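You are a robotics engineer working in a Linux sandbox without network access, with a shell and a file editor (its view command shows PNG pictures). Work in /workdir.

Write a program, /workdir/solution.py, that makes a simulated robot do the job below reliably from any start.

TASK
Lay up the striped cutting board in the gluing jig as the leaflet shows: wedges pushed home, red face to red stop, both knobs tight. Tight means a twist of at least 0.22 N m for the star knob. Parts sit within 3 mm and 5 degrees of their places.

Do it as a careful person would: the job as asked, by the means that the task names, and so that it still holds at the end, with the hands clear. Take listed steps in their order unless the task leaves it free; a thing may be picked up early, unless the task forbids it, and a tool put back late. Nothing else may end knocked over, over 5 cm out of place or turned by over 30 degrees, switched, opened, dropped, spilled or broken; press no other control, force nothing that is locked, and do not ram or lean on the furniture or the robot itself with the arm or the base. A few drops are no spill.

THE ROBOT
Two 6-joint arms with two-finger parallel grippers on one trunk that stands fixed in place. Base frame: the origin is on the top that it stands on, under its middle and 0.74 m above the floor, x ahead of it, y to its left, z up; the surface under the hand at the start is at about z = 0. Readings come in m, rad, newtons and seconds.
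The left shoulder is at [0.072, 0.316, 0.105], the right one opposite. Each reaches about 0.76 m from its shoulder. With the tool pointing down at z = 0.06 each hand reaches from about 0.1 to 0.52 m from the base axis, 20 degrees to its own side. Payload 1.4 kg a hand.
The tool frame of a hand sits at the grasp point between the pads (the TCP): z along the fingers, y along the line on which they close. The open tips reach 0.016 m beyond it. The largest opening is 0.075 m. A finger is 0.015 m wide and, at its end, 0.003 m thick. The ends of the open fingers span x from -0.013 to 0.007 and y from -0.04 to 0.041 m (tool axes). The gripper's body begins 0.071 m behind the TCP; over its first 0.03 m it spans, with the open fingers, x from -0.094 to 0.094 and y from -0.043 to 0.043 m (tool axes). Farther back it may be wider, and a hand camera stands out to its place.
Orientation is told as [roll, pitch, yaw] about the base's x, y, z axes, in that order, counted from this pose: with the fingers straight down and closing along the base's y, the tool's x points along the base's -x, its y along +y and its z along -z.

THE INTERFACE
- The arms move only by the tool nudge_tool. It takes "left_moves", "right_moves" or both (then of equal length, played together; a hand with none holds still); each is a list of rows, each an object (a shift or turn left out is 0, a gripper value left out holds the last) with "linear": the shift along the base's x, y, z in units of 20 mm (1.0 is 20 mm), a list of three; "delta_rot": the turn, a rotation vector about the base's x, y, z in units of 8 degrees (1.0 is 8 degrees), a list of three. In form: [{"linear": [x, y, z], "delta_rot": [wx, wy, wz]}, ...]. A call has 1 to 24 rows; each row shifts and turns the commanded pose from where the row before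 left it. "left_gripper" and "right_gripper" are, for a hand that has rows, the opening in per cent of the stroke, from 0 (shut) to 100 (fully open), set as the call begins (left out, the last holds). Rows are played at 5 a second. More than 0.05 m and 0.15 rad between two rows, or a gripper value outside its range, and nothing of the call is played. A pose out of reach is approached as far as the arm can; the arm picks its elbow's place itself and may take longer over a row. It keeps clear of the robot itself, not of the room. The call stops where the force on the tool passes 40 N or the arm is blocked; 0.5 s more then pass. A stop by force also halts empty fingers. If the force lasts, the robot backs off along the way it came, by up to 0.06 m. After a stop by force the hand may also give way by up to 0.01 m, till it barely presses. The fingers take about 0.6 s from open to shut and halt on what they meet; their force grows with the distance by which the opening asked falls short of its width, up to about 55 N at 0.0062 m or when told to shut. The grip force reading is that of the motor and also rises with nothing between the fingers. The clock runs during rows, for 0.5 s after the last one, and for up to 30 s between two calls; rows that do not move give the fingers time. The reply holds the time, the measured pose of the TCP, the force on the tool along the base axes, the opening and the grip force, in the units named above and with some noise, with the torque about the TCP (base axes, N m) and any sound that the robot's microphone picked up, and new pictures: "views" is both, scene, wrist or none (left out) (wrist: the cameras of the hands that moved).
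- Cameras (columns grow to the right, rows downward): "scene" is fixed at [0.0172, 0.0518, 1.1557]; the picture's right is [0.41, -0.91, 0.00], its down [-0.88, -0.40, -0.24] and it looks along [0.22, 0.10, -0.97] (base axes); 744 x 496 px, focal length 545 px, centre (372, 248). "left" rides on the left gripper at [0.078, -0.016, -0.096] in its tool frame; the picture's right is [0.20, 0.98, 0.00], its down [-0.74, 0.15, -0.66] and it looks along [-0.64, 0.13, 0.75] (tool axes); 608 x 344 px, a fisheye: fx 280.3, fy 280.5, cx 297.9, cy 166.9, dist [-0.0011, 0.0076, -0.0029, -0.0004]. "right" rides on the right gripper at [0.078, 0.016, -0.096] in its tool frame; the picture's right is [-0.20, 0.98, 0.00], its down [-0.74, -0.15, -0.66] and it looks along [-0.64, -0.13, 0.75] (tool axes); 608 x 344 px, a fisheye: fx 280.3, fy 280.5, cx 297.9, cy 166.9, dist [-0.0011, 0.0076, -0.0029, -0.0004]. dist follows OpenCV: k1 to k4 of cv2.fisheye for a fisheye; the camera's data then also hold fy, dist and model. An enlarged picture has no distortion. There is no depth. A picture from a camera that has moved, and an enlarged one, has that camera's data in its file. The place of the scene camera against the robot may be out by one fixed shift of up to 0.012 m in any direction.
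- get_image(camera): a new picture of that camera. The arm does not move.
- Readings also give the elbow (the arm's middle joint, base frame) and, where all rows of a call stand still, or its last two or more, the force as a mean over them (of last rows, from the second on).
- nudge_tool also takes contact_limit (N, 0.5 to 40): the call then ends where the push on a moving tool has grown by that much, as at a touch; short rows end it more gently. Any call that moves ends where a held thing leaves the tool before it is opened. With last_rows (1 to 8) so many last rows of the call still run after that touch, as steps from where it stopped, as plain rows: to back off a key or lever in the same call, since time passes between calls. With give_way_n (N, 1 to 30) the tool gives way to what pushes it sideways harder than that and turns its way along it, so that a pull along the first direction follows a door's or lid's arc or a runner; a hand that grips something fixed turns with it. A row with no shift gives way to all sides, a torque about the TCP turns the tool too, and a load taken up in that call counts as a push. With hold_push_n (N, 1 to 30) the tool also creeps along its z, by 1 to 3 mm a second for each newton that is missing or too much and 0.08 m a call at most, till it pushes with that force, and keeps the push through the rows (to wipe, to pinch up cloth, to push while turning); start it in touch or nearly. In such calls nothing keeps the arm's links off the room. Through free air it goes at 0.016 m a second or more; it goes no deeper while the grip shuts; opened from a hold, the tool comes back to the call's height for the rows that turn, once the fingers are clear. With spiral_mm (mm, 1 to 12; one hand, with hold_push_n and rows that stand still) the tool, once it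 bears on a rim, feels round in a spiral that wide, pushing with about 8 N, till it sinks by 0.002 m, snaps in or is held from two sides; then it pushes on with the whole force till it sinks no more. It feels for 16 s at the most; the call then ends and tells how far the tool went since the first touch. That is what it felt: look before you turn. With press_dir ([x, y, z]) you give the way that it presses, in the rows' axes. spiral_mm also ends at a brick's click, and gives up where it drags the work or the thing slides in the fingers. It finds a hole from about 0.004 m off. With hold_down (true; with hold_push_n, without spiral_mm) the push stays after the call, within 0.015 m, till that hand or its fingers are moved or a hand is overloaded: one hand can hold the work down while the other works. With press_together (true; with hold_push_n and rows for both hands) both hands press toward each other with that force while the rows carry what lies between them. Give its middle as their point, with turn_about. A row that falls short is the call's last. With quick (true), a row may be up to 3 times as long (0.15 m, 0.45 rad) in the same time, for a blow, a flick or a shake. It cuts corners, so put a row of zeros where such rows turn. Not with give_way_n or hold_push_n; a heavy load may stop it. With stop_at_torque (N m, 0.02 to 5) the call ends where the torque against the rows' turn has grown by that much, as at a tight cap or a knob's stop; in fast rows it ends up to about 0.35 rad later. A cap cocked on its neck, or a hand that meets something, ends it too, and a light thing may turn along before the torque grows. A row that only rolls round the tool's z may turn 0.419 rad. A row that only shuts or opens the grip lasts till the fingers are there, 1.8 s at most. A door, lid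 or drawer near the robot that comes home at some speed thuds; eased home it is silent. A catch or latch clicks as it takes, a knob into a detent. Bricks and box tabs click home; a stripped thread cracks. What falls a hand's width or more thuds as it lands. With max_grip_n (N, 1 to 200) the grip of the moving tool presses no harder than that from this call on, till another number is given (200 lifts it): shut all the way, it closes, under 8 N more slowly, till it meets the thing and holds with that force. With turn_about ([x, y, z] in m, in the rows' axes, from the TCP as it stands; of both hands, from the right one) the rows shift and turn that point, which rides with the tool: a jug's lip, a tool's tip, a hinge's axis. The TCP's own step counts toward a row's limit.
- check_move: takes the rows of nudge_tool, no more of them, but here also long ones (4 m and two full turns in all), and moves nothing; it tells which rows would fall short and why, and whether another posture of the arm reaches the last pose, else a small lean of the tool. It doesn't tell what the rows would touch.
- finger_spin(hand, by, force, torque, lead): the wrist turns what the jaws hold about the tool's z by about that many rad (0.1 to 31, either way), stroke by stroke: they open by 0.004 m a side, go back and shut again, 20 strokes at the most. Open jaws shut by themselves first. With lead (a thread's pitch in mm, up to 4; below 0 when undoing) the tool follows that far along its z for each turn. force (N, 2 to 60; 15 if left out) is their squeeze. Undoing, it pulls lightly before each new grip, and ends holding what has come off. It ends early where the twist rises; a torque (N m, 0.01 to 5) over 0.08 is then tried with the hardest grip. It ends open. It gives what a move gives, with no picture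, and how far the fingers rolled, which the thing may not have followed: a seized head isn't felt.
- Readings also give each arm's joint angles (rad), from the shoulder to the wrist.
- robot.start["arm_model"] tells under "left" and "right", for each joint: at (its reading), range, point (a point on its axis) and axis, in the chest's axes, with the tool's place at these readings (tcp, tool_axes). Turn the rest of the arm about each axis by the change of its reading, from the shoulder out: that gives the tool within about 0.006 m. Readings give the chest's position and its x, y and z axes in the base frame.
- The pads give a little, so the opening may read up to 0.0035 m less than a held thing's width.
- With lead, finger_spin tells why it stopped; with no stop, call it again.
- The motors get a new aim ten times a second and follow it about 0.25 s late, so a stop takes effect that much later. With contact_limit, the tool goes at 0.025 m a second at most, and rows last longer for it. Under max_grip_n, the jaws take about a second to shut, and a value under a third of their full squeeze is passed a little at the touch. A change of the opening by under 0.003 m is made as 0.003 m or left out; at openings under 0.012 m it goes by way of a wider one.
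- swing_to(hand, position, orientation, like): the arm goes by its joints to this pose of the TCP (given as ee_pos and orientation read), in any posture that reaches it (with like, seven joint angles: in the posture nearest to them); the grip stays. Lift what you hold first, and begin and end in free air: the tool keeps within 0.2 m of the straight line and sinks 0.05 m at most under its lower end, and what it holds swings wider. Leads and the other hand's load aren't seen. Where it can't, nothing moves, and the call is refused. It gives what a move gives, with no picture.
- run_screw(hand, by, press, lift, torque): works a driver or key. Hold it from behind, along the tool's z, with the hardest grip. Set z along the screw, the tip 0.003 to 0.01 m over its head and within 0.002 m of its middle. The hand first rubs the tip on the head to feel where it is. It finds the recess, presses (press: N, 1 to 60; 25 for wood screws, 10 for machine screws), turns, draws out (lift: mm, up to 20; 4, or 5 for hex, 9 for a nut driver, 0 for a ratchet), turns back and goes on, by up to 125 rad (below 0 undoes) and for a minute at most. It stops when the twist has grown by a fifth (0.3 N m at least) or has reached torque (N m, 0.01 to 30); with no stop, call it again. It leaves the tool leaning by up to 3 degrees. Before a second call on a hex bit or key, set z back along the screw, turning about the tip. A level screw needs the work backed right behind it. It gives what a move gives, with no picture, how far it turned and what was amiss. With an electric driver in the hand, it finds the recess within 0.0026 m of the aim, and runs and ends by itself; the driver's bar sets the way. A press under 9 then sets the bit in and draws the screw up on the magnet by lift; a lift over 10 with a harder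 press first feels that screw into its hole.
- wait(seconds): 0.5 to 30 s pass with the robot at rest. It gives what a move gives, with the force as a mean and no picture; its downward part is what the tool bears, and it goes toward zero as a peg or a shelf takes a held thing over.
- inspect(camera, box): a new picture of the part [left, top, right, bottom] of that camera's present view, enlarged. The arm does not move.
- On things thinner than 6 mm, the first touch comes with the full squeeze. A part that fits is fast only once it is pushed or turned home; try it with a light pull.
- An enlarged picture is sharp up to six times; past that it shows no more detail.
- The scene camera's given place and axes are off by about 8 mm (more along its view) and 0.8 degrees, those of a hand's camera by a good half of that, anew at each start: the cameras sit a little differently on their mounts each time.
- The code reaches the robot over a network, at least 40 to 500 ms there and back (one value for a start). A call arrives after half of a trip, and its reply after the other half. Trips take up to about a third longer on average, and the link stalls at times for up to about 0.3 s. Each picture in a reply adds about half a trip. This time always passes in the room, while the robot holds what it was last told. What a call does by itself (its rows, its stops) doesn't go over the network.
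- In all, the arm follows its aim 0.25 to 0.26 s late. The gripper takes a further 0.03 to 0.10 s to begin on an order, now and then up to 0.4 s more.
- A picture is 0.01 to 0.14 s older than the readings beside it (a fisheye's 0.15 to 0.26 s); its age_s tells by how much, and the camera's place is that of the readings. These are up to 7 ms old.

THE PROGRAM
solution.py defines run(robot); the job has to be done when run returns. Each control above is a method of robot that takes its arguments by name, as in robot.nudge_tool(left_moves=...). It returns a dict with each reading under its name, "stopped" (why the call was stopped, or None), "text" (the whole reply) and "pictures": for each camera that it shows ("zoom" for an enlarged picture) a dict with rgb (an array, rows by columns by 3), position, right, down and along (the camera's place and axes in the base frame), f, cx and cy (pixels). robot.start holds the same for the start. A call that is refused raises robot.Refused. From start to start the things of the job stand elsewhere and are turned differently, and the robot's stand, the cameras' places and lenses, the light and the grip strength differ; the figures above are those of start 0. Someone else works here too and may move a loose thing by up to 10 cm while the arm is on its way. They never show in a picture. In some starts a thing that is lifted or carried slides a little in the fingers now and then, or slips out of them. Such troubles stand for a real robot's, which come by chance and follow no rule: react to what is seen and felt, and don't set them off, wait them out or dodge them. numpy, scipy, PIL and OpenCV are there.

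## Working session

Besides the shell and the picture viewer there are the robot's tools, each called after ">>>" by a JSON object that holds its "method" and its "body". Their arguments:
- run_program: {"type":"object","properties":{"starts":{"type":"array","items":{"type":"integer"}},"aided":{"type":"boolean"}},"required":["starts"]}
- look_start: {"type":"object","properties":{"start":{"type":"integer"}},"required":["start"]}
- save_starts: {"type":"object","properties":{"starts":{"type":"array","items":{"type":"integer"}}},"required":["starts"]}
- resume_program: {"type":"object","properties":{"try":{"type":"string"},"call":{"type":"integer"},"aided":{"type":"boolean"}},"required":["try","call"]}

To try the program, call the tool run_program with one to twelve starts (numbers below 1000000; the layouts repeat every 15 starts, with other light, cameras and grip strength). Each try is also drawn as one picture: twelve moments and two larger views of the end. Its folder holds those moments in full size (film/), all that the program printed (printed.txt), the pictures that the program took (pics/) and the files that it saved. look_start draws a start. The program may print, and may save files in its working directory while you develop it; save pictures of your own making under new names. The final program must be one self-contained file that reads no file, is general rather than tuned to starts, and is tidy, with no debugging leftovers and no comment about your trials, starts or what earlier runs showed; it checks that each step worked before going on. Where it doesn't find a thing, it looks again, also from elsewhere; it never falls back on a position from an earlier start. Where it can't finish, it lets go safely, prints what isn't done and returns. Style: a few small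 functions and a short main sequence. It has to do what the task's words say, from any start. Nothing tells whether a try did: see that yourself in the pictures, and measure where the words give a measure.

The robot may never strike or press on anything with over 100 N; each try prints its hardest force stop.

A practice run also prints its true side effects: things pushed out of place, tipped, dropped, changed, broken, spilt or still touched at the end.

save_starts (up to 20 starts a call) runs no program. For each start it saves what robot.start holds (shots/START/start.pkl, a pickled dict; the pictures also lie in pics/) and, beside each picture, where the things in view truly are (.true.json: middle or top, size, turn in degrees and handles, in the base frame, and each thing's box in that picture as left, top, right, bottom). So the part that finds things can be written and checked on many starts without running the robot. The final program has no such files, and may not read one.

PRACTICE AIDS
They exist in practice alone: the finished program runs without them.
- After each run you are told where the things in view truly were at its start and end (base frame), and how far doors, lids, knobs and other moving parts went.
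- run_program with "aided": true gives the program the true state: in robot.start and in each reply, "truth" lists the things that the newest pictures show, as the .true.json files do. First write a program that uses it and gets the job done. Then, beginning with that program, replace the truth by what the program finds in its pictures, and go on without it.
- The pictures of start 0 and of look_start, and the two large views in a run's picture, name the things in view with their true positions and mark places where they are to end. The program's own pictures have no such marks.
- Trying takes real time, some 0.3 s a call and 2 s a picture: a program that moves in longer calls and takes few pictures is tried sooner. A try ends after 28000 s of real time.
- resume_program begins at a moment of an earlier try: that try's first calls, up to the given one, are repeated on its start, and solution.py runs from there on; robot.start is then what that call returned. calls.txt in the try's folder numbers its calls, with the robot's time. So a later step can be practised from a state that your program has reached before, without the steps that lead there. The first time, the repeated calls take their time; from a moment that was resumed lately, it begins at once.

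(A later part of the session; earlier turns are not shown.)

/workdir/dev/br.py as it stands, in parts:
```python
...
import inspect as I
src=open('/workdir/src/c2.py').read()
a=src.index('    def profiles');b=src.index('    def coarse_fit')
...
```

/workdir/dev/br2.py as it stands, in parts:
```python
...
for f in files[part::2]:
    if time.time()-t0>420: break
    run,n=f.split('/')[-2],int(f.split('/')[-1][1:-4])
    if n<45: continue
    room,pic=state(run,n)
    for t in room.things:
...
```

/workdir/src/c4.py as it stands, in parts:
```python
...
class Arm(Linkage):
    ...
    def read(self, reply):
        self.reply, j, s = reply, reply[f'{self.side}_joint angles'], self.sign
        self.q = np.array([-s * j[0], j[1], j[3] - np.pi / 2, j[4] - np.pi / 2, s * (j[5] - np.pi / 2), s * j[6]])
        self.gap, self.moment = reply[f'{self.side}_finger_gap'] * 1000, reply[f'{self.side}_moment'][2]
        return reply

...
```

```bash
cd /workdir; cat src/c2.py
```

```text
# ---------------------------------------------------------------- what is known

class Filter:
    """An iterated Kalman filter whose state grows as unknowns are added."""

    def __init__(self):
        self.x, self.P = np.zeros(0), np.zeros((0, 0))

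    def add(self, spread):
        self.x, self.P = np.r_[self.x, np.zeros(len(spread))], block_diag(self.P, np.diag(np.square(spread)))
        return np.arange(len(self.x) - len(spread), len(self.x))

    def renew(self, index, spread, keep=0.):
        """Forget what is known of these unknowns, but for the share to keep."""
        self.x[index] *= keep
        self.P[index] *= keep
        self.P[:, index] *= keep
        self.P[index, index] += (1 - keep ** 2) * np.square(spread)

    def slope(self, function, index):
        value = function()
        H = np.zeros((len(value), len(self.x)))
        for i in index:
            self.x[i] += 1e-3
            H[:, i] = (function() - value) / 1e-3
            self.x[i] -= 1e-3
        return value, H

    def update(self, misfit, index):
        """Take in that misfit() is zero, give or take one; tells how surprising that is."""
        before = self.x.copy()
        for _ in range(2):
            value, H = self.slope(misfit, index)
            news, weight = value + H @ (before - self.x), inv(H @ self.P @ H.T + np.eye(len(value)))
            gain = self.P @ H.T @ weight
            self.x = before - gain @ news
        self.P = self.P - gain @ H @ self.P
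        self.P = (self.P + self.P.T) / 2
        return np.sqrt(news @ weight @ news)


class Thing:
    """Something whose pose is estimated: in the room, or in the frame of the arm or the jig that holds it."""

    def __init__(self, filter_, kind, shape=None):
        self.filter, self.kind, self.shape = filter_, kind, shape or SHAPES[kind]
        self.index, self.guess, self.holder, self.place, self.tried = filter_.add(np.zeros(6)), None, None, None, []

    def put(self, T, spread, holder=None):
        self.guess, self.holder = T, holder
        self.filter.renew(self.index, spread)

    def remember(self):
        """A function that takes back all that is learnt from now on."""
        saved = self.filter.x.copy(), self.filter.P.copy(), self.guess, self.holder

        def forget():
            self.filter.x, self.filter.P, self.guess, self.holder = saved
        return forget

    @property
    def local(self):
        return self.guess @ pose(*self.filter.x[self.index])

    @property
    def T(self):
        return self.holder.T @ self.local if self.holder else self.local

    @property
    def middle(self):
        return apply(self.T, self.shape.middle)


# ---------------------------------------------------------------- the arms' build

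LINKS = [(2, (0, 0, 0)), (1, (20, 0, 0)), (1, (0, 0, 264)), (1, (245, 0, 60)), (0, (0, 0, -74)), (2, (0, 0, 0))]
DOWN = pose(ry=np.pi)
FLANGE = pose(-44, 0, -166.3) @ DOWN
LOWEST = np.array([-2.58, -1.53, -.96, -3.106, -1.535, -2.059])
HIGHEST = np.array([2.58, 2.05, 1.483, -.035, 1.535, 2.059])
SAG = np.array([0, .01, .02, .13, .13, 0])


def chain(base, q):
    """The frames of the six joints and of the tool."""
    frames = [base]
    for (axis, offset), angle in zip(LINKS, q):
        frames.append(frames[-1] @ pose(*offset, *np.eye(3)[axis] * angle))
    return frames[1:] + [frames[-1] @ FLANGE]


def joints(base, T):
    """The joint angles that put the tool at T, or None."""
    W = inv(base) @ T @ inv(FLANGE)
    heading = np.arctan2(W[1, 3], W[0, 3])
    W = pose(rz=-heading) @ W
    pitch, roll, yaw = np.arctan2(W[0, 2], W[2, 2]), -np.arcsin(W[1, 2].clip(-1, 1)), np.arctan2(W[1, 0], W[1, 1])
    r, z = W[0, 3] - 20 + 74 * np.sin(pitch), W[2, 3] + 74 * np.cos(pitch)
    upper, fore = 264, np.hypot(245, 60)
    cosine = (r * r + z * z - upper ** 2 - fore ** 2) / (2 * upper * fore)
    if abs(cosine) > 1:
        return None
    bend = np.arccos(cosine)
    shoulder = np.arctan2(r, z) - np.arctan2(fore * np.sin(bend), upper + fore * cosine)
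    elbow = bend - np.arctan2(245, 60)
    return np.array([heading, shoulder, elbow, pitch - shoulder - elbow, roll, yaw])


class Linkage:
    """An arm's geometry, with the estimated errors of its joint readings, its base and its camera's mount."""
    SLACK = np.full(6, .0025)

    def __init__(self, filter_, side):
        self.filter, self.side, self.sign = filter_, side, 1 if side == 'left' else -1
        self.base, self.q, self.slack_at = pose(60, 300 * self.sign, 105), None, np.zeros(6)
        along, right = unit(np.array([-.6431, .1332 * self.sign, .7541])), unit(np.array([.2028 * self.sign, .9792, 0]))
        self.mount = pose(78.2, -16.2 * self.sign, -96)
        self.mount[:3, :3] = np.c_[right, np.cross(along, right), along]
        self.offset, self.slack = filter_.add([.01, .015, .045, .045, .03, .04]), filter_.add(self.SLACK)
        self.sag, self.foot = filter_.add([0, .02, .04, .05, .07, 0]), filter_.add([12, 8, 6, .008, .018, .005])
        self.seat = filter_.add([7, 7, 7, .006, .006, .006])
        self.index = np.r_[self.offset, self.slack, self.sag, self.foot, self.seat]

    def loosen(self, q):
        """The errors that no model covers hold only near the posture in which they were seen."""
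        self.filter.renew(self.slack, self.SLACK, np.exp(-norm(q - self.slack_at) / .6))
        self.slack_at = q

    def error(self, q):
        """What has to be added to the joint readings q."""
        x, frames = self.filter.x, np.array(chain(self.base, q))
        axes = np.array([frame[:3, axis] for frame, (axis, _) in zip(frames, LINKS)])
        lever = (apply(frames[-1], np.array([-40, 0, -100])) - frames[:-1, :3, 3]) / 1000
        return x[self.offset] + x[self.slack] + (SAG + x[self.sag]) * (axes[:, 1] * lever[:, 0] - axes[:, 0] * lever[:, 1])

    def frames(self, q=None):
        q = self.q if q is None else q
        return chain(self.base @ pose(*self.filter.x[self.foot]), q + self.error(q))

    def tool(self, q=None):
        return self.frames(q)[-1]

    T = property(tool)

    def lens(self):
        """The camera's pose in the tool's frame."""
        return self.mount @ pose(*self.filter.x[self.seat])

    def solve(self, T, margin=.03):
        """The joint readings at which the tool is truly at T, or None if that is not within the limits."""
        true = joints(self.base @ pose(*self.filter.x[self.foot]), T)
        if true is None or (true < LOWEST - .15).any() or (true > HIGHEST + .15).any():
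            return None
        q = true - self.error(true - self.filter.x[self.offset])
        return q if (q > LOWEST + margin).all() and (q < HIGHEST - margin).all() else None


# ---------------------------------------------------------------- seeing

# log(red / green), log(green / blue) and the range of log(green), each counted from the bench top's
COLOURS = {'cherry': (.49, .47, -.9, 0), 'maple': (.09, .21, -.3, .65), 'walnut': (.22, .19, -1.4, -.25),
           'padauk': (.86, .15, -1.5, -.4), 'oak': (.24, .41, -.8, .25), 'beech': (.3, .4, -.8, .35),
           'pine': (.16, .24, -.2, .5), 'red': (.98, .11, -1.3, -.3), 'white': (.03, .05, .35, .8),
           'black': (.03, .04, -2.5, -.38), 'brass': (.14, .5, -1, .5), 'orange': (.56, .76, -.5, .2),
           'hole': (.35, .6, -2.5, -.45)}


class Picture:
    """A hand camera's picture, with the arm's readings at that moment."""

    def __init__(self, arm, data):
        self.arm, self.q, self.gap = arm, arm.q, round(arm.gap, 1)
        self.rgb = cv2.GaussianBlur(data['rgb'].astype(np.float32), (0, 0), .7)
        self.focal, self.centre = (float(data['f']), float(data['fy'])), (float(data['cx']), float(data['cy']))
        self.bend = [float(k) for k in data['dist']]
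        self.mask_hand(hand(self.gap, arm.sign)[:2])

    def camera(self):
        return self.arm.tool(self.q) @ self.arm.lens()

    def view(self, thing):
        """The thing's pose as the camera sees it."""
        return inv(self.arm.lens()) @ thing.local if thing.holder is self.arm else inv(self.camera()) @ thing.T

    def unknowns(self, thing):
        """The filter's unknowns on which the view of a thing depends."""
        return np.unique(np.r_[self.arm.index, thing.index, (thing.holder or thing).index])

    def project(self, points):
        x, y, z = np.moveaxis(points, -1, 0)
        r = np.sqrt(x * x + y * y) + 1e-9
        angle = np.minimum(np.arctan2(r, z), 1.6)
        (k1, k2, k3, k4), a = self.bend, angle * angle
        scale = angle * (1 + a * (k1 + a * (k2 + a * (k3 + a * k4)))) / r
        return np.stack([x * scale * self.focal[0] + self.centre[0], y * scale * self.focal[1] + self.centre[1]], -1)

    def mask_hand(self, shapes):
        self.clear = np.zeros(self.rgb.shape[:2], np.uint8)
        cv2.circle(self.clear, np.int32(self.centre), int(self.focal[0] * 1.09), 1, -1)
        for hull in (hull for shape in shapes for hull in shape.hulls):
            ends = apply(inv(self.arm.lens()), hull.points[hull.simplices[:, :2]])
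            pixels = self.project(np.linspace(ends[:, 0], ends[:, 1], 5).reshape(-1, 3))
            cv2.fillConvexPoly(self.clear, cv2.convexHull(pixels.round().astype(np.int32)), 0)
        self.clear = cv2.erode(self.clear, np.ones((7, 7)), borderValue=0)

    def at(self, image, pixels):
        u, v = np.moveaxis(pixels + .5, -1, 0).astype(int)
        return image[v.clip(0, image.shape[0] - 1), u.clip(0, image.shape[1] - 1)]

    def tints(self):
        """The pixels' colours, counted from the bench top's, which is a lighter grey than the fingers."""
        red, green, blue = cv2.split(np.log(self.rgb + 4))
        tints = np.dstack([red - green, green - blue, green])
        on_fingers = self.project(apply(inv(self.arm.lens()), fingers(round(self.gap)).skin[0]))
        bench = np.median(self.at(tints, on_fingers), axis=0) + (-.04, -.03, .95)
        greys = tints[(self.clear > 0) & (abs(tints - bench) < (.08, .08, .35)).all(2)]
        tints -= np.median(np.r_[greys, np.tile(bench, (3000, 1))], axis=0)
        tints[self.rgb[..., 2] > 250] = COLOURS['white'][:3]
        return tints

    @functools.lru_cache(40)
    def likeness(self, colour, blur=0):
        """How much each pixel looks like this colour, from 0 to 1; or the most within so many pixels."""
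        if blur:
            return cv2.dilate(self.likeness(colour), np.ones((2 * blur + 1, 2 * blur + 1)))
        (a, b, darkest, lightest), (x, y, light), off = COLOURS[colour], cv2.split(self.tints), 0
        if colour == 'black':  # counted from the bench top close by, which may lie in a shadow
            greys = self.clear * (abs(self.tints - (0, 0, -.1)) < (.08, .08, .35)).all(2) * 1.
            light = light - gaussian_filter(light * greys, 20) / (gaussian_filter(greys, 20) + .1)
        red, green, blue = np.moveaxis((self.rgb < 250) | (self.rgb[..., 2:] > 250), -1, 0)
        for miss, if_below, if_above in (((x - a) / (.05 + .2 * a), red, green), ((y - b) / (.06 + .17 * b), green, blue),
                                         ((light - light.clip(darkest, lightest)) / .12, green, True)):
            off = off + miss * miss * np.where(miss < 0, if_below, if_above)  # a burnt-out channel may be any brighter
        return np.where(self.clear, 1 / (1 + off * off), .4).astype(np.float32)

    @functools.lru_cache(40)
    def lines(self, blur):
        """Each pixel's edge as a complex number: its strength, up to 1, and twice its direction."""
        down, right = np.gradient(self.rgb, axis=(0, 1)) / (self.rgb.mean(2, keepdims=True) + 40)
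        lines = ((down - 1j * right) ** 2).sum(2)
        return gaussian_filter(self.clear * lines / (abs(lines) + .002), blur) * np.sqrt(1 + blur * blur / 2)

    def viewer(self, trials):
        """Functions that tell, for each of a thing's trial poses, its points' pixels and how they face the camera."""
        views = (inv(self.camera()) @ trials).astype(np.float32)
        eyes = -np.einsum('kji,kj->ki', views[:, :3, :3], views[:, :3, 3])
        return (lambda points: self.project(points.astype(np.float32) @ views[:, :3, :3].transpose(0, 2, 1) + views[:, None, :3, 3]),
                lambda points, normals: (eyes @ normals.T - (points * normals).sum(1)) / norm(eyes, axis=1)[:, None])

    def paint_scores(self, shape, trials, count):
        """For each pose: how well the faces have their colours, and the pixels just outside do not."""
        (pixels, facing), (spots, normals, colours), (rim, _, n1, n2, solid, _, _) = self.viewer(trials), shape.skin, shape.edges
        score, names = 1, [name for name in dict.fromkeys(shape.colours) if name in COLOURS]
        for name in names:
            odds = (colours == name) * np.where(normals @ trials[:, 2, :3].mean(0) > -.9, 1, .01)
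            i = RANDOM.choice(len(spots), count, p=odds / odds.sum())
            j = RANDOM.choice(np.flatnonzero(shape.colours[solid] == name), count)
            inner = facing(spots[i], normals[i]).clip(0)
            outer = (facing(rim[j], n1[j]) > 0) != (facing(rim[j], n2[j]) > 0)
            own = (self.at(self.likeness(name), pixels(spots[i])) * inner).sum(1) / (inner.sum(1) + 1e-6)
            own[inner.mean(1) < .01] = .7
            beside = pixels(rim[j] + (3 + np.ptp(rim) / 100) * (n1[j] + n2[j]))
            spill = (self.at(self.likeness(name), beside) * (.4 + .6 * self.at(self.clear, beside)) * outer).sum(1) / (outer.sum(1) + 1)
            score = score * ((own - spill).clip(0) + .02) ** ((2 if name == names[0] else 1) / (len(names) + 1))
        return score

    def edge_scores(self, shape, trials, count, blur):
        """For each pose: how well the edges that should show lie on edges of the picture."""
        pixels, facing = self.viewer(trials)
        j = RANDOM.choice(len(shape.edges[0]), count)
        places, along, n1, n2 = [column[j] for column in shape.edges[:4]]
        first, second, here = facing(places, n1), facing(places, n2), pixels(places)
        weight = (first * second < 0) + .6 * (np.minimum(first, second) > .1) * ((n1 * n2).sum(1) < .7)
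        direction = (unit(pixels(places + along) - here) @ (1, 1j)) ** 2
        support = (self.at(self.lines(blur), here) * direction.conj()).real * weight
        one_sided = 0 if shape.long else .7 * abs((support * direction).sum(1))
        return (support.sum(1) - one_sided) / (weight.sum(1) + 1)

    def shows(self, points, view, blockers):
        """Which of these points of a thing lie in the picture with nothing before them."""
        shown = self.at(self.clear, self.project(apply(view, points))) > 0
        for shape, its_view, margin in blockers:
            shown[shown] = ~shape.hides(inv(its_view)[:3, 3], apply(inv(its_view) @ view, points[shown]), margin)
        return shown

    def outline(self, shape, view, blockers):
        """The edge points that should show: their places, directions and weights, and which lie on a rim."""
        places, along, n1, n2, _, number, count = shape.edges
        eye = inv(view)[:3, 3]
        rays, scale = unit(eye - places), self.focal[0] / norm(eye - places, axis=1)
        first, second = [(rays * n).sum(1) * scale for n in (n1, n2)]
        rim, crease = first * second < 0, (np.minimum(first, second) > .2) & ((n1 * n2).sum(1) < .7)
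        i = np.flatnonzero((rim | crease) & (count % np.ceil(2.5 / scale) == 0))
        i = i[self.shows(places[i], view, [(shape, view, .3), *blockers])]
        return places[i], along[i], 1 / np.sqrt(1 + np.bincount(number[i])[number[i]] / 4), rim[i]

    def profiles(self, places, along, view, reach, worth=None):
        """How strong an edge is across each point, and how a small move of the thing shifts that point."""
        pixels = self.project(apply(view, places))
        tangent = unit(self.project(apply(view, places + along * .01)) - pixels)
        normal = tangent @ [[0, 1], [-1, 0]]
        moves = [pose(*row) for row in np.eye(6) * 1e-4]
        slope = np.array([((self.project(apply(view @ M, places)) - pixels) * normal).sum(1) for M in moves]).T / 1e-4
        line = pixels[:, None] + np.arange(-reach - .5, reach + .6, .5)[:, None] * normal[:, None]
        colour = sum(cv2.remap(self.rgb, (line + s * tangent[:, None]).astype(np.float32), None, cv2.INTER_LINEAR)
                     for s in (-1.5, 0, 1.5)) / 3
        change = norm(colour[:, 2:] - colour[:, :-2], axis=2) / (colour.mean((1, 2))[:, None] + 40)
        return change * self.at(self.clear if worth is None else worth, line[:, 1:-1]), slope

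    def coarse_fit(self, shape, places, along, view, spread):
        """The move of the thing, within its spread, that lays the most of its outline on edges of its colours."""
        slope = self.profiles(places, along, view, 1)[1]
        reach = int(np.clip(3 * np.sqrt(((slope @ spread) * slope).sum(1)).max(), 4, 50))
        own = np.max([self.likeness(name, 2) for name in set(shape.colours) & set(COLOURS)], axis=0)
        change = self.profiles(places, along, view, reach, self.clear * (.1 + .9 * own))[0]
        change, root = change / (change + .08), np.linalg.cholesky(spread + 1e-10 * np.eye(6))
        trials = RANDOM.normal(size=(1000, 6))
        for blur in np.geomspace(reach / 3, 1, 7):
            smooth = cv2.GaussianBlur(change, (0, 1), blur) - cv2.GaussianBlur(change, (0, 1), 3 * blur + 3)
            columns = (2 * (trials @ (slope @ root).T + reach) + .5).astype(int).clip(0, 4 * reach)
            scores = smooth[np.arange(len(places)), columns].mean(1) - .002 * (trials ** 2).sum(1)
            best = trials[np.argsort(-scores)[:40]]
            trials = RANDOM.multivariate_normal(best.mean(0), 1.5 * np.cov(best.T) + 1e-4 * np.eye(6), 1000)
            trials[:40] = best
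        return root @ best[0]

    def slide(self, shape, view, spread, blockers):
        """The shift of a long part along its length that puts its ends where its edges and its colour end."""
        spine = np.array(box(np.arange(-270, 270), (0,), shape.high[2:]))
        pixels, lengths = self.project(apply(view, spine)), spine[:, 0]
        shown, chroma = self.shows(spine, view, blockers), self.at(self.tints, pixels)[:, :2]
        own = np.median(chroma[shown & (abs(lengths) < 90)], axis=0) if (shown & (abs(lengths) < 90)).any() else 0
        alike = (1 / (1 + (norm(chroma - own, axis=1) / .11) ** 4) - .5) * shown * norm(np.gradient(pixels, axis=0), axis=1)

        def score(shift):
            places, along, _, rim = self.outline(shape, view @ pose(shift), blockers)
            change = self.profiles(places, along, view @ pose(shift), 1)[0].max(1) if len(places) else np.zeros(0)
            edges = ((change / (change + .05) - .5) * np.where(rim, 1, .4)).sum()
            return edges + .4 * alike[abs(lengths - shift) < shape.high[0]].sum() - (shift / spread) ** 2 / 2
        rough = max(np.arange(-1, 1, 6 / min(3 * spread, 150)) * min(3 * spread, 150), key=score)
        return max(rough + np.arange(-12, 12, 1.2), key=score)

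    def fit(self, shape, expected, spread, blockers):
        """Fit the outline: the view found, equations for a further move, and the share of the rim that shows."""
        view, rows, lengthwise = expected, None, spread[0, 0] ** .5 * shape.long
        narrow = np.diag([3 / max(lengthwise, 3), 1, 1, 1, 1, 1])
        for turn, reach in enumerate((None, 3, 2, 3, 2, 2)):
            if turn == 3 and lengthwise > 3:
                view = view @ pose(self.slide(shape, view, lengthwise, blockers))
            places, along, weight, rim = self.outline(shape, view, blockers)
            if rim.sum() < 8:
                return view, rows, None
            if reach is None:
                view = view @ pose(*self.coarse_fit(shape, places, along, view, narrow @ spread @ narrow))
                continue
            change, slope = self.profiles(places, along, view, reach)
            left, middle, right = change[:, :-2], change[:, 1:-1], change[:, 2:]
            offsets = np.arange(-reach + .5, reach, .5)
            peaks = middle * (middle >= left) * (middle > right)
            pick = np.arange(len(places)), (peaks * np.exp(-(offsets / reach) ** 2)).argmax(1)
            shift = offsets[pick[1]] + (left - right)[pick] / np.minimum((left - 2 * middle + right)[pick], -1e-6) / 4
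            weight, step = weight * (peaks[pick] > .03) / .5, np.zeros(6)
            prior = inv(spread + 1e-10 * np.eye(6))
            for _ in range(4):
                robust = weight / np.sqrt(1 + ((shift - slope @ step) / (reach * .3)) ** 2) ** 1.5
                rows = np.c_[slope, shift] * robust[:, None]
                step = np.linalg.solve(rows[:, :6].T @ rows[:, :6] + prior,
                                       rows[:, :6].T @ rows[:, 6] - prior @ twist(inv(expected) @ view))
            view = view @ pose(*step)
            rows[:, 6] -= rows[:, :6] @ step
        return view, np.linalg.qr(rows, mode='r')[:6], ((abs(shift - slope @ step) < 1) & (weight > 0))[rim].mean()

    def measure(self, thing, others=(), least=.55):
        """Learn from a thing's edges where it and the camera are; False if it isn't there, None if it is hidden."""
        self.arm.loosen(self.q)
        filter_, index, expected = thing.filter, self.unknowns(thing), self.view(thing)
        H = filter_.slope(lambda: twist(inv(expected) @ self.view(thing)), index)[1]
        blockers = [(other.shape, self.view(other), -.5 if thing.kind == 'jig' else .7) for other in others if other is not thing]
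        view, rows, self.share = self.fit(thing.shape, expected, H @ filter_.P @ H.T, blockers)
        if self.share is None or self.share < least:
            return None if self.share is None else False
        filter_.update(lambda: rows[:, :6] @ twist(inv(view) @ self.view(thing)) - rows[:, 6], index)
        return True


def unblocked(shape, frames, others):
    """Which of these frames at a shape's middle keep its core out of the other (shape, pose)."""
    core = np.array([frames[:, :3, 3] + x * frames[:, :3, 0] for x in ((-105, -55, 0, 55, 105) if shape.long else (0,))])
    free = np.ones(core.shape[:2], bool)
    for other, T in others:
        points = apply(inv(T), core)
        near = free & ((points > other.low - 4) & (points < other.high + 4)).all(2)
        free[near] = other.distances(points[near]).min(1) > 4
    return free.all(0)


def search(picture, shape, trials, others):
    """Two poses, with their scores, in which an upright shape best explains the colours; each grows out of one of
    the trials, which are frames at the shape's middle."""
    def best(frames, samples, number):
        scores = unblocked(shape, frames, others) * picture.paint_scores(shape, frames @ pose(*-shape.middle), samples)
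        order = np.argsort(-scores)[:number]
        return frames[order], scores[order]

    found, scale = [], np.array([1, 1, 0, 0, 0, 2 / norm((shape.high - shape.low)[:2])])
    trials = best(best(trials, 12, 2000)[0], 60, 400)[0]
    while len(trials) and len(found) < 2:
        frames = trials[:1]
        for spread in np.geomspace(9, 1.3, 4):
            moves = poses(RANDOM.normal(size=(120, 6)) * spread * scale)
            frames, scores = best(frames[RANDOM.integers(len(frames), size=120)] @ moves, 150, 6)
        T = frames[0] @ pose(*np.mean([twist(inv(frames[0]) @ F) for F in frames], axis=0)) @ pose(*-shape.middle)
        found.append((scores[0], T))
        trials = trials[1:][shape.distances(apply(inv(T), trials[1:, :3, 3])).min(1) > 12]
    return found


def climb(pictures, shape, frames, others):
    """Like search, for a part that may lie anyhow among the others: many trials climb toward poses whose colours and
    edges suit all the pictures, and the weakest drop out."""
    def score(frames, count, blur):
        trials = frames @ pose(*-shape.middle)
        scores = [picture.paint_scores(shape, trials, count) * (.15 + picture.edge_scores(shape, trials, 3 * count, blur)).clip(0)
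                  for picture in pictures]
        return unblocked(shape, frames, others) * np.mean(scores, axis=0)

    extent = shape.high - shape.low
    scale = np.r_[1, 1, 1, 2.5 / np.sqrt(extent @ extent - extent ** 2)]
    scores = np.concatenate([score(batch, 16, 5) for batch in np.array_split(frames, 10)])
    for spread, number in np.geomspace((6, 400), (.7, 24), 28):
        order = np.argsort(-scores)[:2500]
        places, turns = frames[order, :3, 3], frames[order, :3, :3].reshape(-1, 9)
        near = np.tril(cdist(places, places) < shape.size / 2)
        crowding = near.sum(1) ** .1 * (near & (cdist(turns, turns) < .9)).sum(1) ** .3
        frames = frames[order[np.argsort(-scores[order] / crowding)[:int(number)]]]
        moves = RANDOM.normal(size=(len(frames), 20, 6)) * spread * scale
        scores = score(frames.repeat(20, 0) @ poses(moves.reshape(-1, 6)), int(24 + 60 / spread), round(spread))
        frames = frames @ poses(np.take_along_axis(moves, np.argsort(-scores.reshape(-1, 20))[:, :4, None], 1).mean(1))
        scores = score(frames, 200, round(spread))
    return list(zip(scores, frames @ pose(*-shape.middle)))
```

```bash
cd /workdir; sed -i 's/^    room,pic=state(run,n)$/    room,pic=state(run,n);pic.arm.loosen(pic.q)/' dev/br2.py; sed -i 's/time.time()-t0>420/time.time()-t0>400/' dev/br2.py
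(OMP_NUM_THREADS=1 python3 dev/br2.py 0 > /tmp/br2_0.txt 2>&1 &) ; OMP_NUM_THREADS=1 python3 dev/br2.py 1 > /tmp/br2_1.txt 2>&1; sleep 15; for i in 0 1; do grep -c start /tmp/br2_$i.txt; grep -v start /tmp/br2_$i.txt; done; grep -h start /tmp/br2_*.txt | awk '{print $3}' | sort | uniq -c
```

```text
2
jig 206 good 0.894->0.894 d med 0.01 bad 0  newly passing 0
maple 446 good 0.960->0.961 d med 0.01 bad 17 0.10->0.20 newly passing 0
cherry 460 good 0.955->0.955 d med 0.01 bad 9 0.19->0.24 newly passing 0
walnut 217 good 0.975->0.975 d med 0.00 bad 7 0.20->0.25 newly passing 0
padauk 216 good 0.947->0.946 d med 0.01 bad 9 0.21->0.28 newly passing 0
wedge 351 good 0.947->0.947 d med 0.01 bad 2 0.32->0.33 newly passing 0
caul 188 good 0.941->0.942 d med 0.01 bad 0  newly passing 0
knob 258 good 0.906->0.905 d med 0.00 bad 5 0.34->0.34 newly passing 0
2
maple 448 good 0.951->0.951 d med 0.01 bad 13 0.12->0.24 newly passing 0
cherry 452 good 0.955->0.956 d med 0.01 bad 16 0.14->0.19 newly passing 0
wedge 319 good 0.947->0.948 d med 0.01 bad 2 0.08->0.08 newly passing 0
walnut 240 good 0.973->0.973 d med 0.00 bad 8 0.22->0.28 newly passing 0
padauk 233 good 0.945->0.947 d med 0.01 bad 8 0.26->0.30 newly passing 0
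caul 169 good 0.945->0.946 d med 0.01 bad 2 0.03->0.00 newly passing 0
knob 262 good 0.898->0.899 d med 0.00 bad 8 0.37->0.41 newly passing 0
jig 221 good 0.893->0.892 d med 0.01 bad 0  newly passing 0
      1 cherry
      3 maple
```

```bash
cd /workdir; grep -h start /tmp/br2_*.txt; python3 - <<'E'
p='/workdir/src/c2.py';s=open(p).read()
a="/ (colour.mean((1, 2))[:, None] + 40)\n"
assert s.count(a)==1
s=s.replace(a,"/ (colour.mean((1, 2))[:, None].clip(0, 120) + 40)\n")
open(p,'w').write(s)
E
cat dev/mk.sh; ls src; wc -l src/*; grep -n "def check_hold" -A45 src/*.py | head -90
```

```text
039_start213 230 maple 1.00 0.87 d 3.0
039_start219 554 cherry 0.45 0.80 d 2.5
040_start227 111 maple 0.97 0.79 d 1.1
040_start230 110 maple 0.89 0.77 d 0.6
#!/bin/bash
# usage: mk.sh UPTO [RESUME_PKL] [experiment.py]   |  mk.sh final
cd /workdir
if [ "$1" = final ]; then python3 dev/final.py; exit; fi
{ cat src/c[1-9].py dev/h.py; echo "UPTO=$1"; if [ -n "$2" ]; then echo "RESUME='/workdir/$2'"; else echo "RESUME=None"; fi; [ -n "$3" ] && cat $3; } > solution.py
python3 -m py_compile solution.py && echo ok
c1.py
c2.py
c3.py
c4.py
c5.py
  222 src/c1.py
  443 src/c2.py
  163 src/c3.py
  196 src/c4.py
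  671 src/c5.py
 1695 total
src/c5.py:221:def check_hold(arm):
src/c5.py-222-    """Look where the held part sits in the hand; it may have slid, and a knob may be aslant between the pads."""
src/c5.py-223-    part, picture = arm.held, arm.look()
src/c5.py-224-    for least, (shift, turn) in itertools.product((.8, .68, .55), ((2, .03), (7, .15))):
src/c5.py-225-        along = 8 if part.kind == 'caul' else 2.5 if part.shape.long else shift
src/c5.py-226-        aside, roll = (1, .7 * turn) if part.kind == 'knob' else (.7, .01)
src/c5.py-227-        part.put(part.local, (along, aside, shift, roll, turn, .007), arm)
src/c5.py-228-        if picture.measure(part, arm.room.things, least):
src/c5.py-229-            return picture
src/c5.py-230-    raise Trouble(f'the {part.kind} is not in the hand as it should be')
src/c5.py-231-
src/c5.py-232-
src/c5.py-233-def pick(room, part):
src/c5.py-234-    """Take the part from where it lies, or from the other hand, and lift it; returns the arm that has it."""
src/c5.py-235-    _, arm, hold, gap, T, way_in = approach(room, part)
src/c5.py-236-    arm.grip(gap)
src/c5.py-237-    arm.settle(pose(*24 * way_in) @ T, (2.5, 1.5, 2), at=pose(z=TIP))
src/c5.py-238-    arm.move(T, step=6)
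src/c5.py-239-    if (arm.T - T)[2, 3] < 10:
src/c5.py-240-        arm.settle(T, (5, 5, 3), (4, 4, 4), tries=2)
src/c5.py-241-    if (arm.T - T)[2, 3] > 6:
src/c5.py-242-        raise Trouble(f'a finger has landed on something at the {part.kind}')
src/c5.py-243-    arm.grip(0)
src/c5.py-244-    if not -4.5 < arm.gap - hold.width < 2.5:
src/c5.py-245-        raise Trouble(f'the fingers have missed the {part.kind}')
src/c5.py-246-    if arm.other.held:
src/c5.py-247-        release(arm.other, 20)
src/c5.py-248-        arm.other.park()
src/c5.py-249-    part.put(pose(*(inv(arm.T) @ T)[:3, 3] * (1, 0, 1)) @ inv(hold.seat), np.zeros(6), arm)
src/c5.py-250-    arm.held = part
src/c5.py-251-    arm.rise(80)
src/c5.py-252-    if part.kind == 'cherry' and (arm.gap > 28.4) != (hold.width > 29):  # only the fingers can tell its two widths apart
src/c5.py-253-        part.put(part.local @ pose(z=15, rx=np.pi / 2) @ pose(z=-15), np.zeros(6), arm)
src/c5.py-254-    check_hold(arm)
src/c5.py-255-    part.tried.clear()
src/c5.py-256-    return arm
src/c5.py-257-
src/c5.py-258-
src/c5.py-259-def release(arm, extra):
src/c5.py-260-    """Open the fingers a little and draw them out."""
src/c5.py-261-    part = arm.held
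src/c5.py-262-    part.put(part.T, (3, 3, 2, .02, .02, .03))
src/c5.py-263-    arm.held = None
src/c5.py-264-    arm.grip(arm.gap + extra)
src/c5.py-265-    arm.relax()
src/c5.py-266-    arm.rise(90)
```

```bash
cd /workdir; sed -n 1,220p src/c5.py
```

```text
# ---------------------------------------------------------------- finding

LOOKOUTS = {'left': [lookout(*view) for view in ((.4, -1), (-.1, -1), (-.5, -1), (-.8, 1), (-.3, 1), (.2, 1), (.7, 1))],
            'right': [np.array([.5, .1, -.2, -.1, 1.05, -1.9])]
            + [lookout(*view) for view in ((.4, 1), (-.1, 1), (.9, -1), (.5, -1), (.2, -1))]}


def seat_camera(arm):
    """Learn from its view of the fingers how the camera sits on the hand."""
    picture, own = arm.look(), Thing(arm.filter, 'fingers', fingers(round(arm.gap, 1)))
    own.put(pose(), [.1] * 3 + [.001] * 3, arm)
    bare = copy.copy(picture)
    bare.mask_hand([palm(round(arm.gap))])
    bare.measure(own, least=.7)
    picture.mask_hand([own.shape, palm(round(arm.gap))])
    return picture


def far_looks(arm):
    """Pictures from those of the arm's lookouts that have room."""
    for q in LOOKOUTS[arm.side]:
        if arm.side == 'left' or arm.leeway(q, arm.obstacles(), least=60) > 50:
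            arm.travel(q)
            yield seat_camera(arm)
    arm.park()


def close_looks(room, point):
    """Pictures of a place from three sides, taken by the nearer hand."""
    arm = min(room.arms, key=lambda arm: norm(point - arm.base[:3, 3]))
    x, y = point[:2] - arm.base[:2, 3]
    spot = pose(*arm.base[:2, 3], rz=np.arctan2(y, x)) @ pose(np.clip(np.hypot(x, y), 230, 470))
    arm.other.park()
    for turn in RANDOM.normal((-1.1, 0, 1.1), .15):
        views = [arm.above(spot @ pose(rz=turn * share) @ pose(-back) @ DOWN, height)
                 for share in (1, .6, .3) for height in (145, 190) for back in (100, 50, 0)]
        arm.travel(views[arm.first_free(views, arm.obstacles())])
        yield arm.look()


def survey(room):
    """Look over the bench with both hands and find the things on it."""
    pictures = []
    for arm in room.arms:
        arm.rise(45)
    for arm in room.arms:
        for picture in far_looks(arm):
            pictures.append(picture)
            if room.all('jig'):
                room.follow(picture, room.jig)
            elif len(pictures) >= 4:
                room.discover(pictures, ['jig'])
        if not room.all('jig'):
            raise Trouble('the jig is not to be seen')
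        room.discover(pictures, ['leaflet'])
    room.discover(pictures, WANTED)
    room.top = ConvexHull(np.concatenate([apply(thing.T, thing.shape.corners)[:, :2] for thing in room.things]
                                         + [[arm.base[:2, 3] for arm in room.arms]])).equations


def look_at_place(room, part, place):
    """A close picture of a part's place in the jig."""
    arm, middle = room.left, apply(room.jig.T @ place, part.shape.middle)
    turn = np.arctan2(*arm.T[1::-1, 0])
    views = [arm.above(pose(*middle, rz=turn + more) @ pose(-back) @ DOWN, 100)
             for back in ((80, 40, 0) if part.shape.long else (20, 0)) for more in (np.pi, 0, 2.5, -2.5)]
    arm.other.park()
    arm.travel(views[arm.first_free(views, arm.obstacles())])
    picture = arm.look()
    picture.measure(room.jig, room.things, .4)
    return picture


def knob_height(room, knob):
    """How far above its place a knob is seen on its stud; without end if it is not there."""
    picture, forget = look_at_place(room, knob, knob.place), knob.remember()
    for turn in (0, 20, 40):
        knob.put(knob.place @ pose(z=3, rz=turn * DEG), (.5, .5, 4, .005, .005, .15), room.jig)
        if picture.measure(knob, room.things, .64):
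            return (knob.local - knob.place)[2, 3]
    forget()
    return np.inf


def find(room, part):
    """Look for a part that is not where it was: close to the best guess, and failing that all over the bench."""
    if part.kind == 'knob' and knob_height(room, part) < 20:
        return
    for attempt, least in enumerate((.68, .66, .64, .6)):
        if attempt == 2:
            room.right.park()
            pictures = [*far_looks(room.left), *far_looks(room.right)]
            for picture in pictures:
                room.follow(picture, room.jig)
            if not room.seek(pictures, part, room.jig.middle, 650, .35):
                room.hunt(pictures, part, room.jig.middle, 650)
        pictures = list(close_looks(room, part.middle))
        for picture in pictures:
            room.refresh(picture, part)
        if room.hunt(pictures, part, part.middle, 250) > least:
            return
    raise Trouble(f'the {part.kind} is not to be seen')


# ---------------------------------------------------------------- taking and putting down

DROP = {'wedge': 32, 'caul': 58, 'knob': 32}
Hold = collections.namedtuple('Hold', 'cost reach seat width fits')
Plan = collections.namedtuple('Plan', 'cost arm hold gap tool way_in')


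@functools.cache
def holds(kind):
    """The ways to hold a part, the best first.  The tool's pose on the part is reach at first, and seat once the
    pads have turned the part square to them; fits tells whether it can be fitted in that hold."""
    slants = list(itertools.product((0, 10, 20, 32, 45), (0, 11) if kind == 'knob' else (0, 11, 22, 32)))
    if kind == 'knob':
        spots = [(0, pose(z=24), 37.2, True), (3, pose(z=28), 37.2, False), (4, pose(z=26, rz=np.pi / 6), 40, False)]
    elif kind == 'wedge':
        spots = [(2 * (k % 2) + (60 - z) / 8, pose(z=z, rz=k * np.pi / 2), 30 + 8 * (k % 2), k == 0 and z == 60)
                 for k in range(4) for z in (60, 45)]
    else:
        best, height, width, thickness = (-57, 23, 32, 25) if kind == 'caul' else (22, 27, STRIPS[kind], 30)
        on_side = pose(z=thickness / 2, rx=np.pi / 2) @ pose(z=18 - width / 4)
        spots = [(abs(x) / 5, pose(best + x, z=height), width, True) for x in (0, 10)]
        spots += [((x / 40) ** 2, pose(x, z=height), width, False) for x in (0, -25, 25, -50, 50, -75, 75, -95, 95)]
        spots += [(abs(x + 60) / 20, pose(x) @ on_side, thickness, False) for x in (-60, -45, -80, -100, 75, 95)]
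    if not SHAPES[kind].long:
        slants += [(lean, 0) for lean in (52, 60, 70, 90, 112, 135, 142, 150, 180)]
    slants, found = sorted({(a * lean, b * roll) for lean, roll in slants for a in (1, -1) for b in (1, -1)}), []
    for (cost, T, width, fits), (lean, roll) in itertools.product(spots, slants):
        reach, seat = [T @ pose(z=-10, rx=r * DEG) @ pose(ry=lean * DEG) @ pose(z=10) @ DOWN for r in (roll, 0)]
        found.append(Hold(cost + abs(lean) / 8 + abs(roll) / 4, reach, seat, width, fits and abs(lean) <= (32 if kind == 'knob' else 10)))
    return sorted(found, key=lambda hold: hold.cost)


def best_opening(arm, T, width, obstacles):
    """The leeway of the open hand at T, and the gap that gives it."""
    q = arm.solve(T, .05)
    if q is None or arm.solve(pose(z=30) @ T, .02) is None:
        return -1, 0
    obstacles = obstacles + [(BENCH, pose(z=-3))]
    return max((arm.leeway(q, obstacles, gap, least=10), gap) for gap in np.minimum(width + np.array([28, 18, 11, 6]), 75))


def fitting_place(arm, part, seat):
    """The way round in which a part that is held like this can be brought to its place in the jig, or None."""
    reach = lambda P, z: arm.solve(pose(z=z) @ arm.room.jig.T @ P @ seat, .08)
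    options = [P for P in likenesses(part.kind, part.place) if P[2, 2] > .9 and arm.side == 'left'
               and reach(P, 0) is not None and reach(P, DROP.get(part.kind, 20)) is not None]
    return min(options, key=lambda P: abs(reach(P, 0)[5]), default=None)


def plan_grasp(arms, part, T, most=np.inf, shunned=(), liked=()):
    """The best way to take a part that lies at T, with the tool rather near the liked poses than near the shunned.
    A way that needs a second grasp before fitting costs over 25."""
    best, alike = Plan(most, *[None] * 5), likenesses(part.kind, T)
    near = lambda tool, others: sum((apart(tool, other) < (22, .3)).all() for other in others)
    for hold, arm in itertools.product(holds(part.kind), arms):
        ways = [U for U in alike if (U @ hold.reach)[2, 2] < -.6] if hold.cost < best.cost else []
        direct = ways and hold.fits and fitting_place(arm, part, hold.seat) is not None
        cost = hold.cost + (0 if direct else 25 + (arm.side == 'right'))
        for U in ways if cost < best.cost else ():
            tool = U @ hold.reach
            leeway, gap = best_opening(arm, tool, hold.width, arm.obstacles([part]) + [(part.shape, U)])
            if leeway > 1:
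                total = (cost + max(8 - leeway, 0) ** 2 / 2 + abs(arm.solve(tool)[5]) / 2 + 2 * (arm.solve(tool, .15) is None)
                         + 3 * near(tool, shunned) ** 2 + 5 * (len(liked) - near(tool, liked)))
                if total < best.cost:
                    best = Plan(total, arm, hold, gap, tool, way_up(U @ hold.seat))
    return best


def upright(part):
    """The part's pose if it stands upright on the bench, else None."""
    T = max(likenesses(part.kind, part.T), key=lambda U: U[2, 2])
    return pose(*T[:2, 3], rz=np.arctan2(T[1, 0], T[0, 0])) if -8 < T[2, 3] < 4 and T[2, 2] > .994 else None


def still_there(room, picture, part):
    """Look whether a part lies as it did, or stands upright not far from there."""
    T, along = upright(part), 50 if part.shape.long and not part.holder else 3
    if T is None:
        part.put(part.local, (along, 3, 3, .03, .03, .03), part.holder)
    else:
        part.put(T, (along, 2.5, .3, .003, .003, .04))
    return picture.measure(part, room.things, .65) or T is not None and room.seek([picture], part, part.middle, 130, .45)


def approach(room, part):
    """Bring an open hand close over the part, looking at it twice on the way; returns the plan for the grasp."""
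    for _ in range(6):
        plan = plan_grasp([arm for arm in room.arms if not arm.held], part, part.T, shunned=part.tried)
        arm = plan.arm
        if arm is None:
            raise Trouble(f'no hand can get at the {part.kind}')
        part.tried.append(plan.tool)
        arm.other.park()
        arm.grip(75)
        arm.travel(arm.above(plan.tool, 90))
        for height in (90, 30):
            picture = arm.look()
            room.refresh(picture, part)
            if not still_there(room, picture, part):
                raise Trouble(f'the {part.kind} is gone')
            before, plan = plan, plan_grasp([arm], part, part.T, shunned=part.tried[:-1], liked=[plan.tool])
            if plan.arm is None or (apart(plan.tool, before.tool) > (height / 3, .4)).any():
                break
            if height < 90:
                return plan
            low = pose(*30 * plan.way_in) @ plan.tool
            if arm.leeway(arm.solve(low, -.1), arm.obstacles()) < 8:
                arm.grip(plan.gap)
            arm.move(low)
        arm.rise(50)
    raise Trouble(f'the {part.kind} is not seen well')
```

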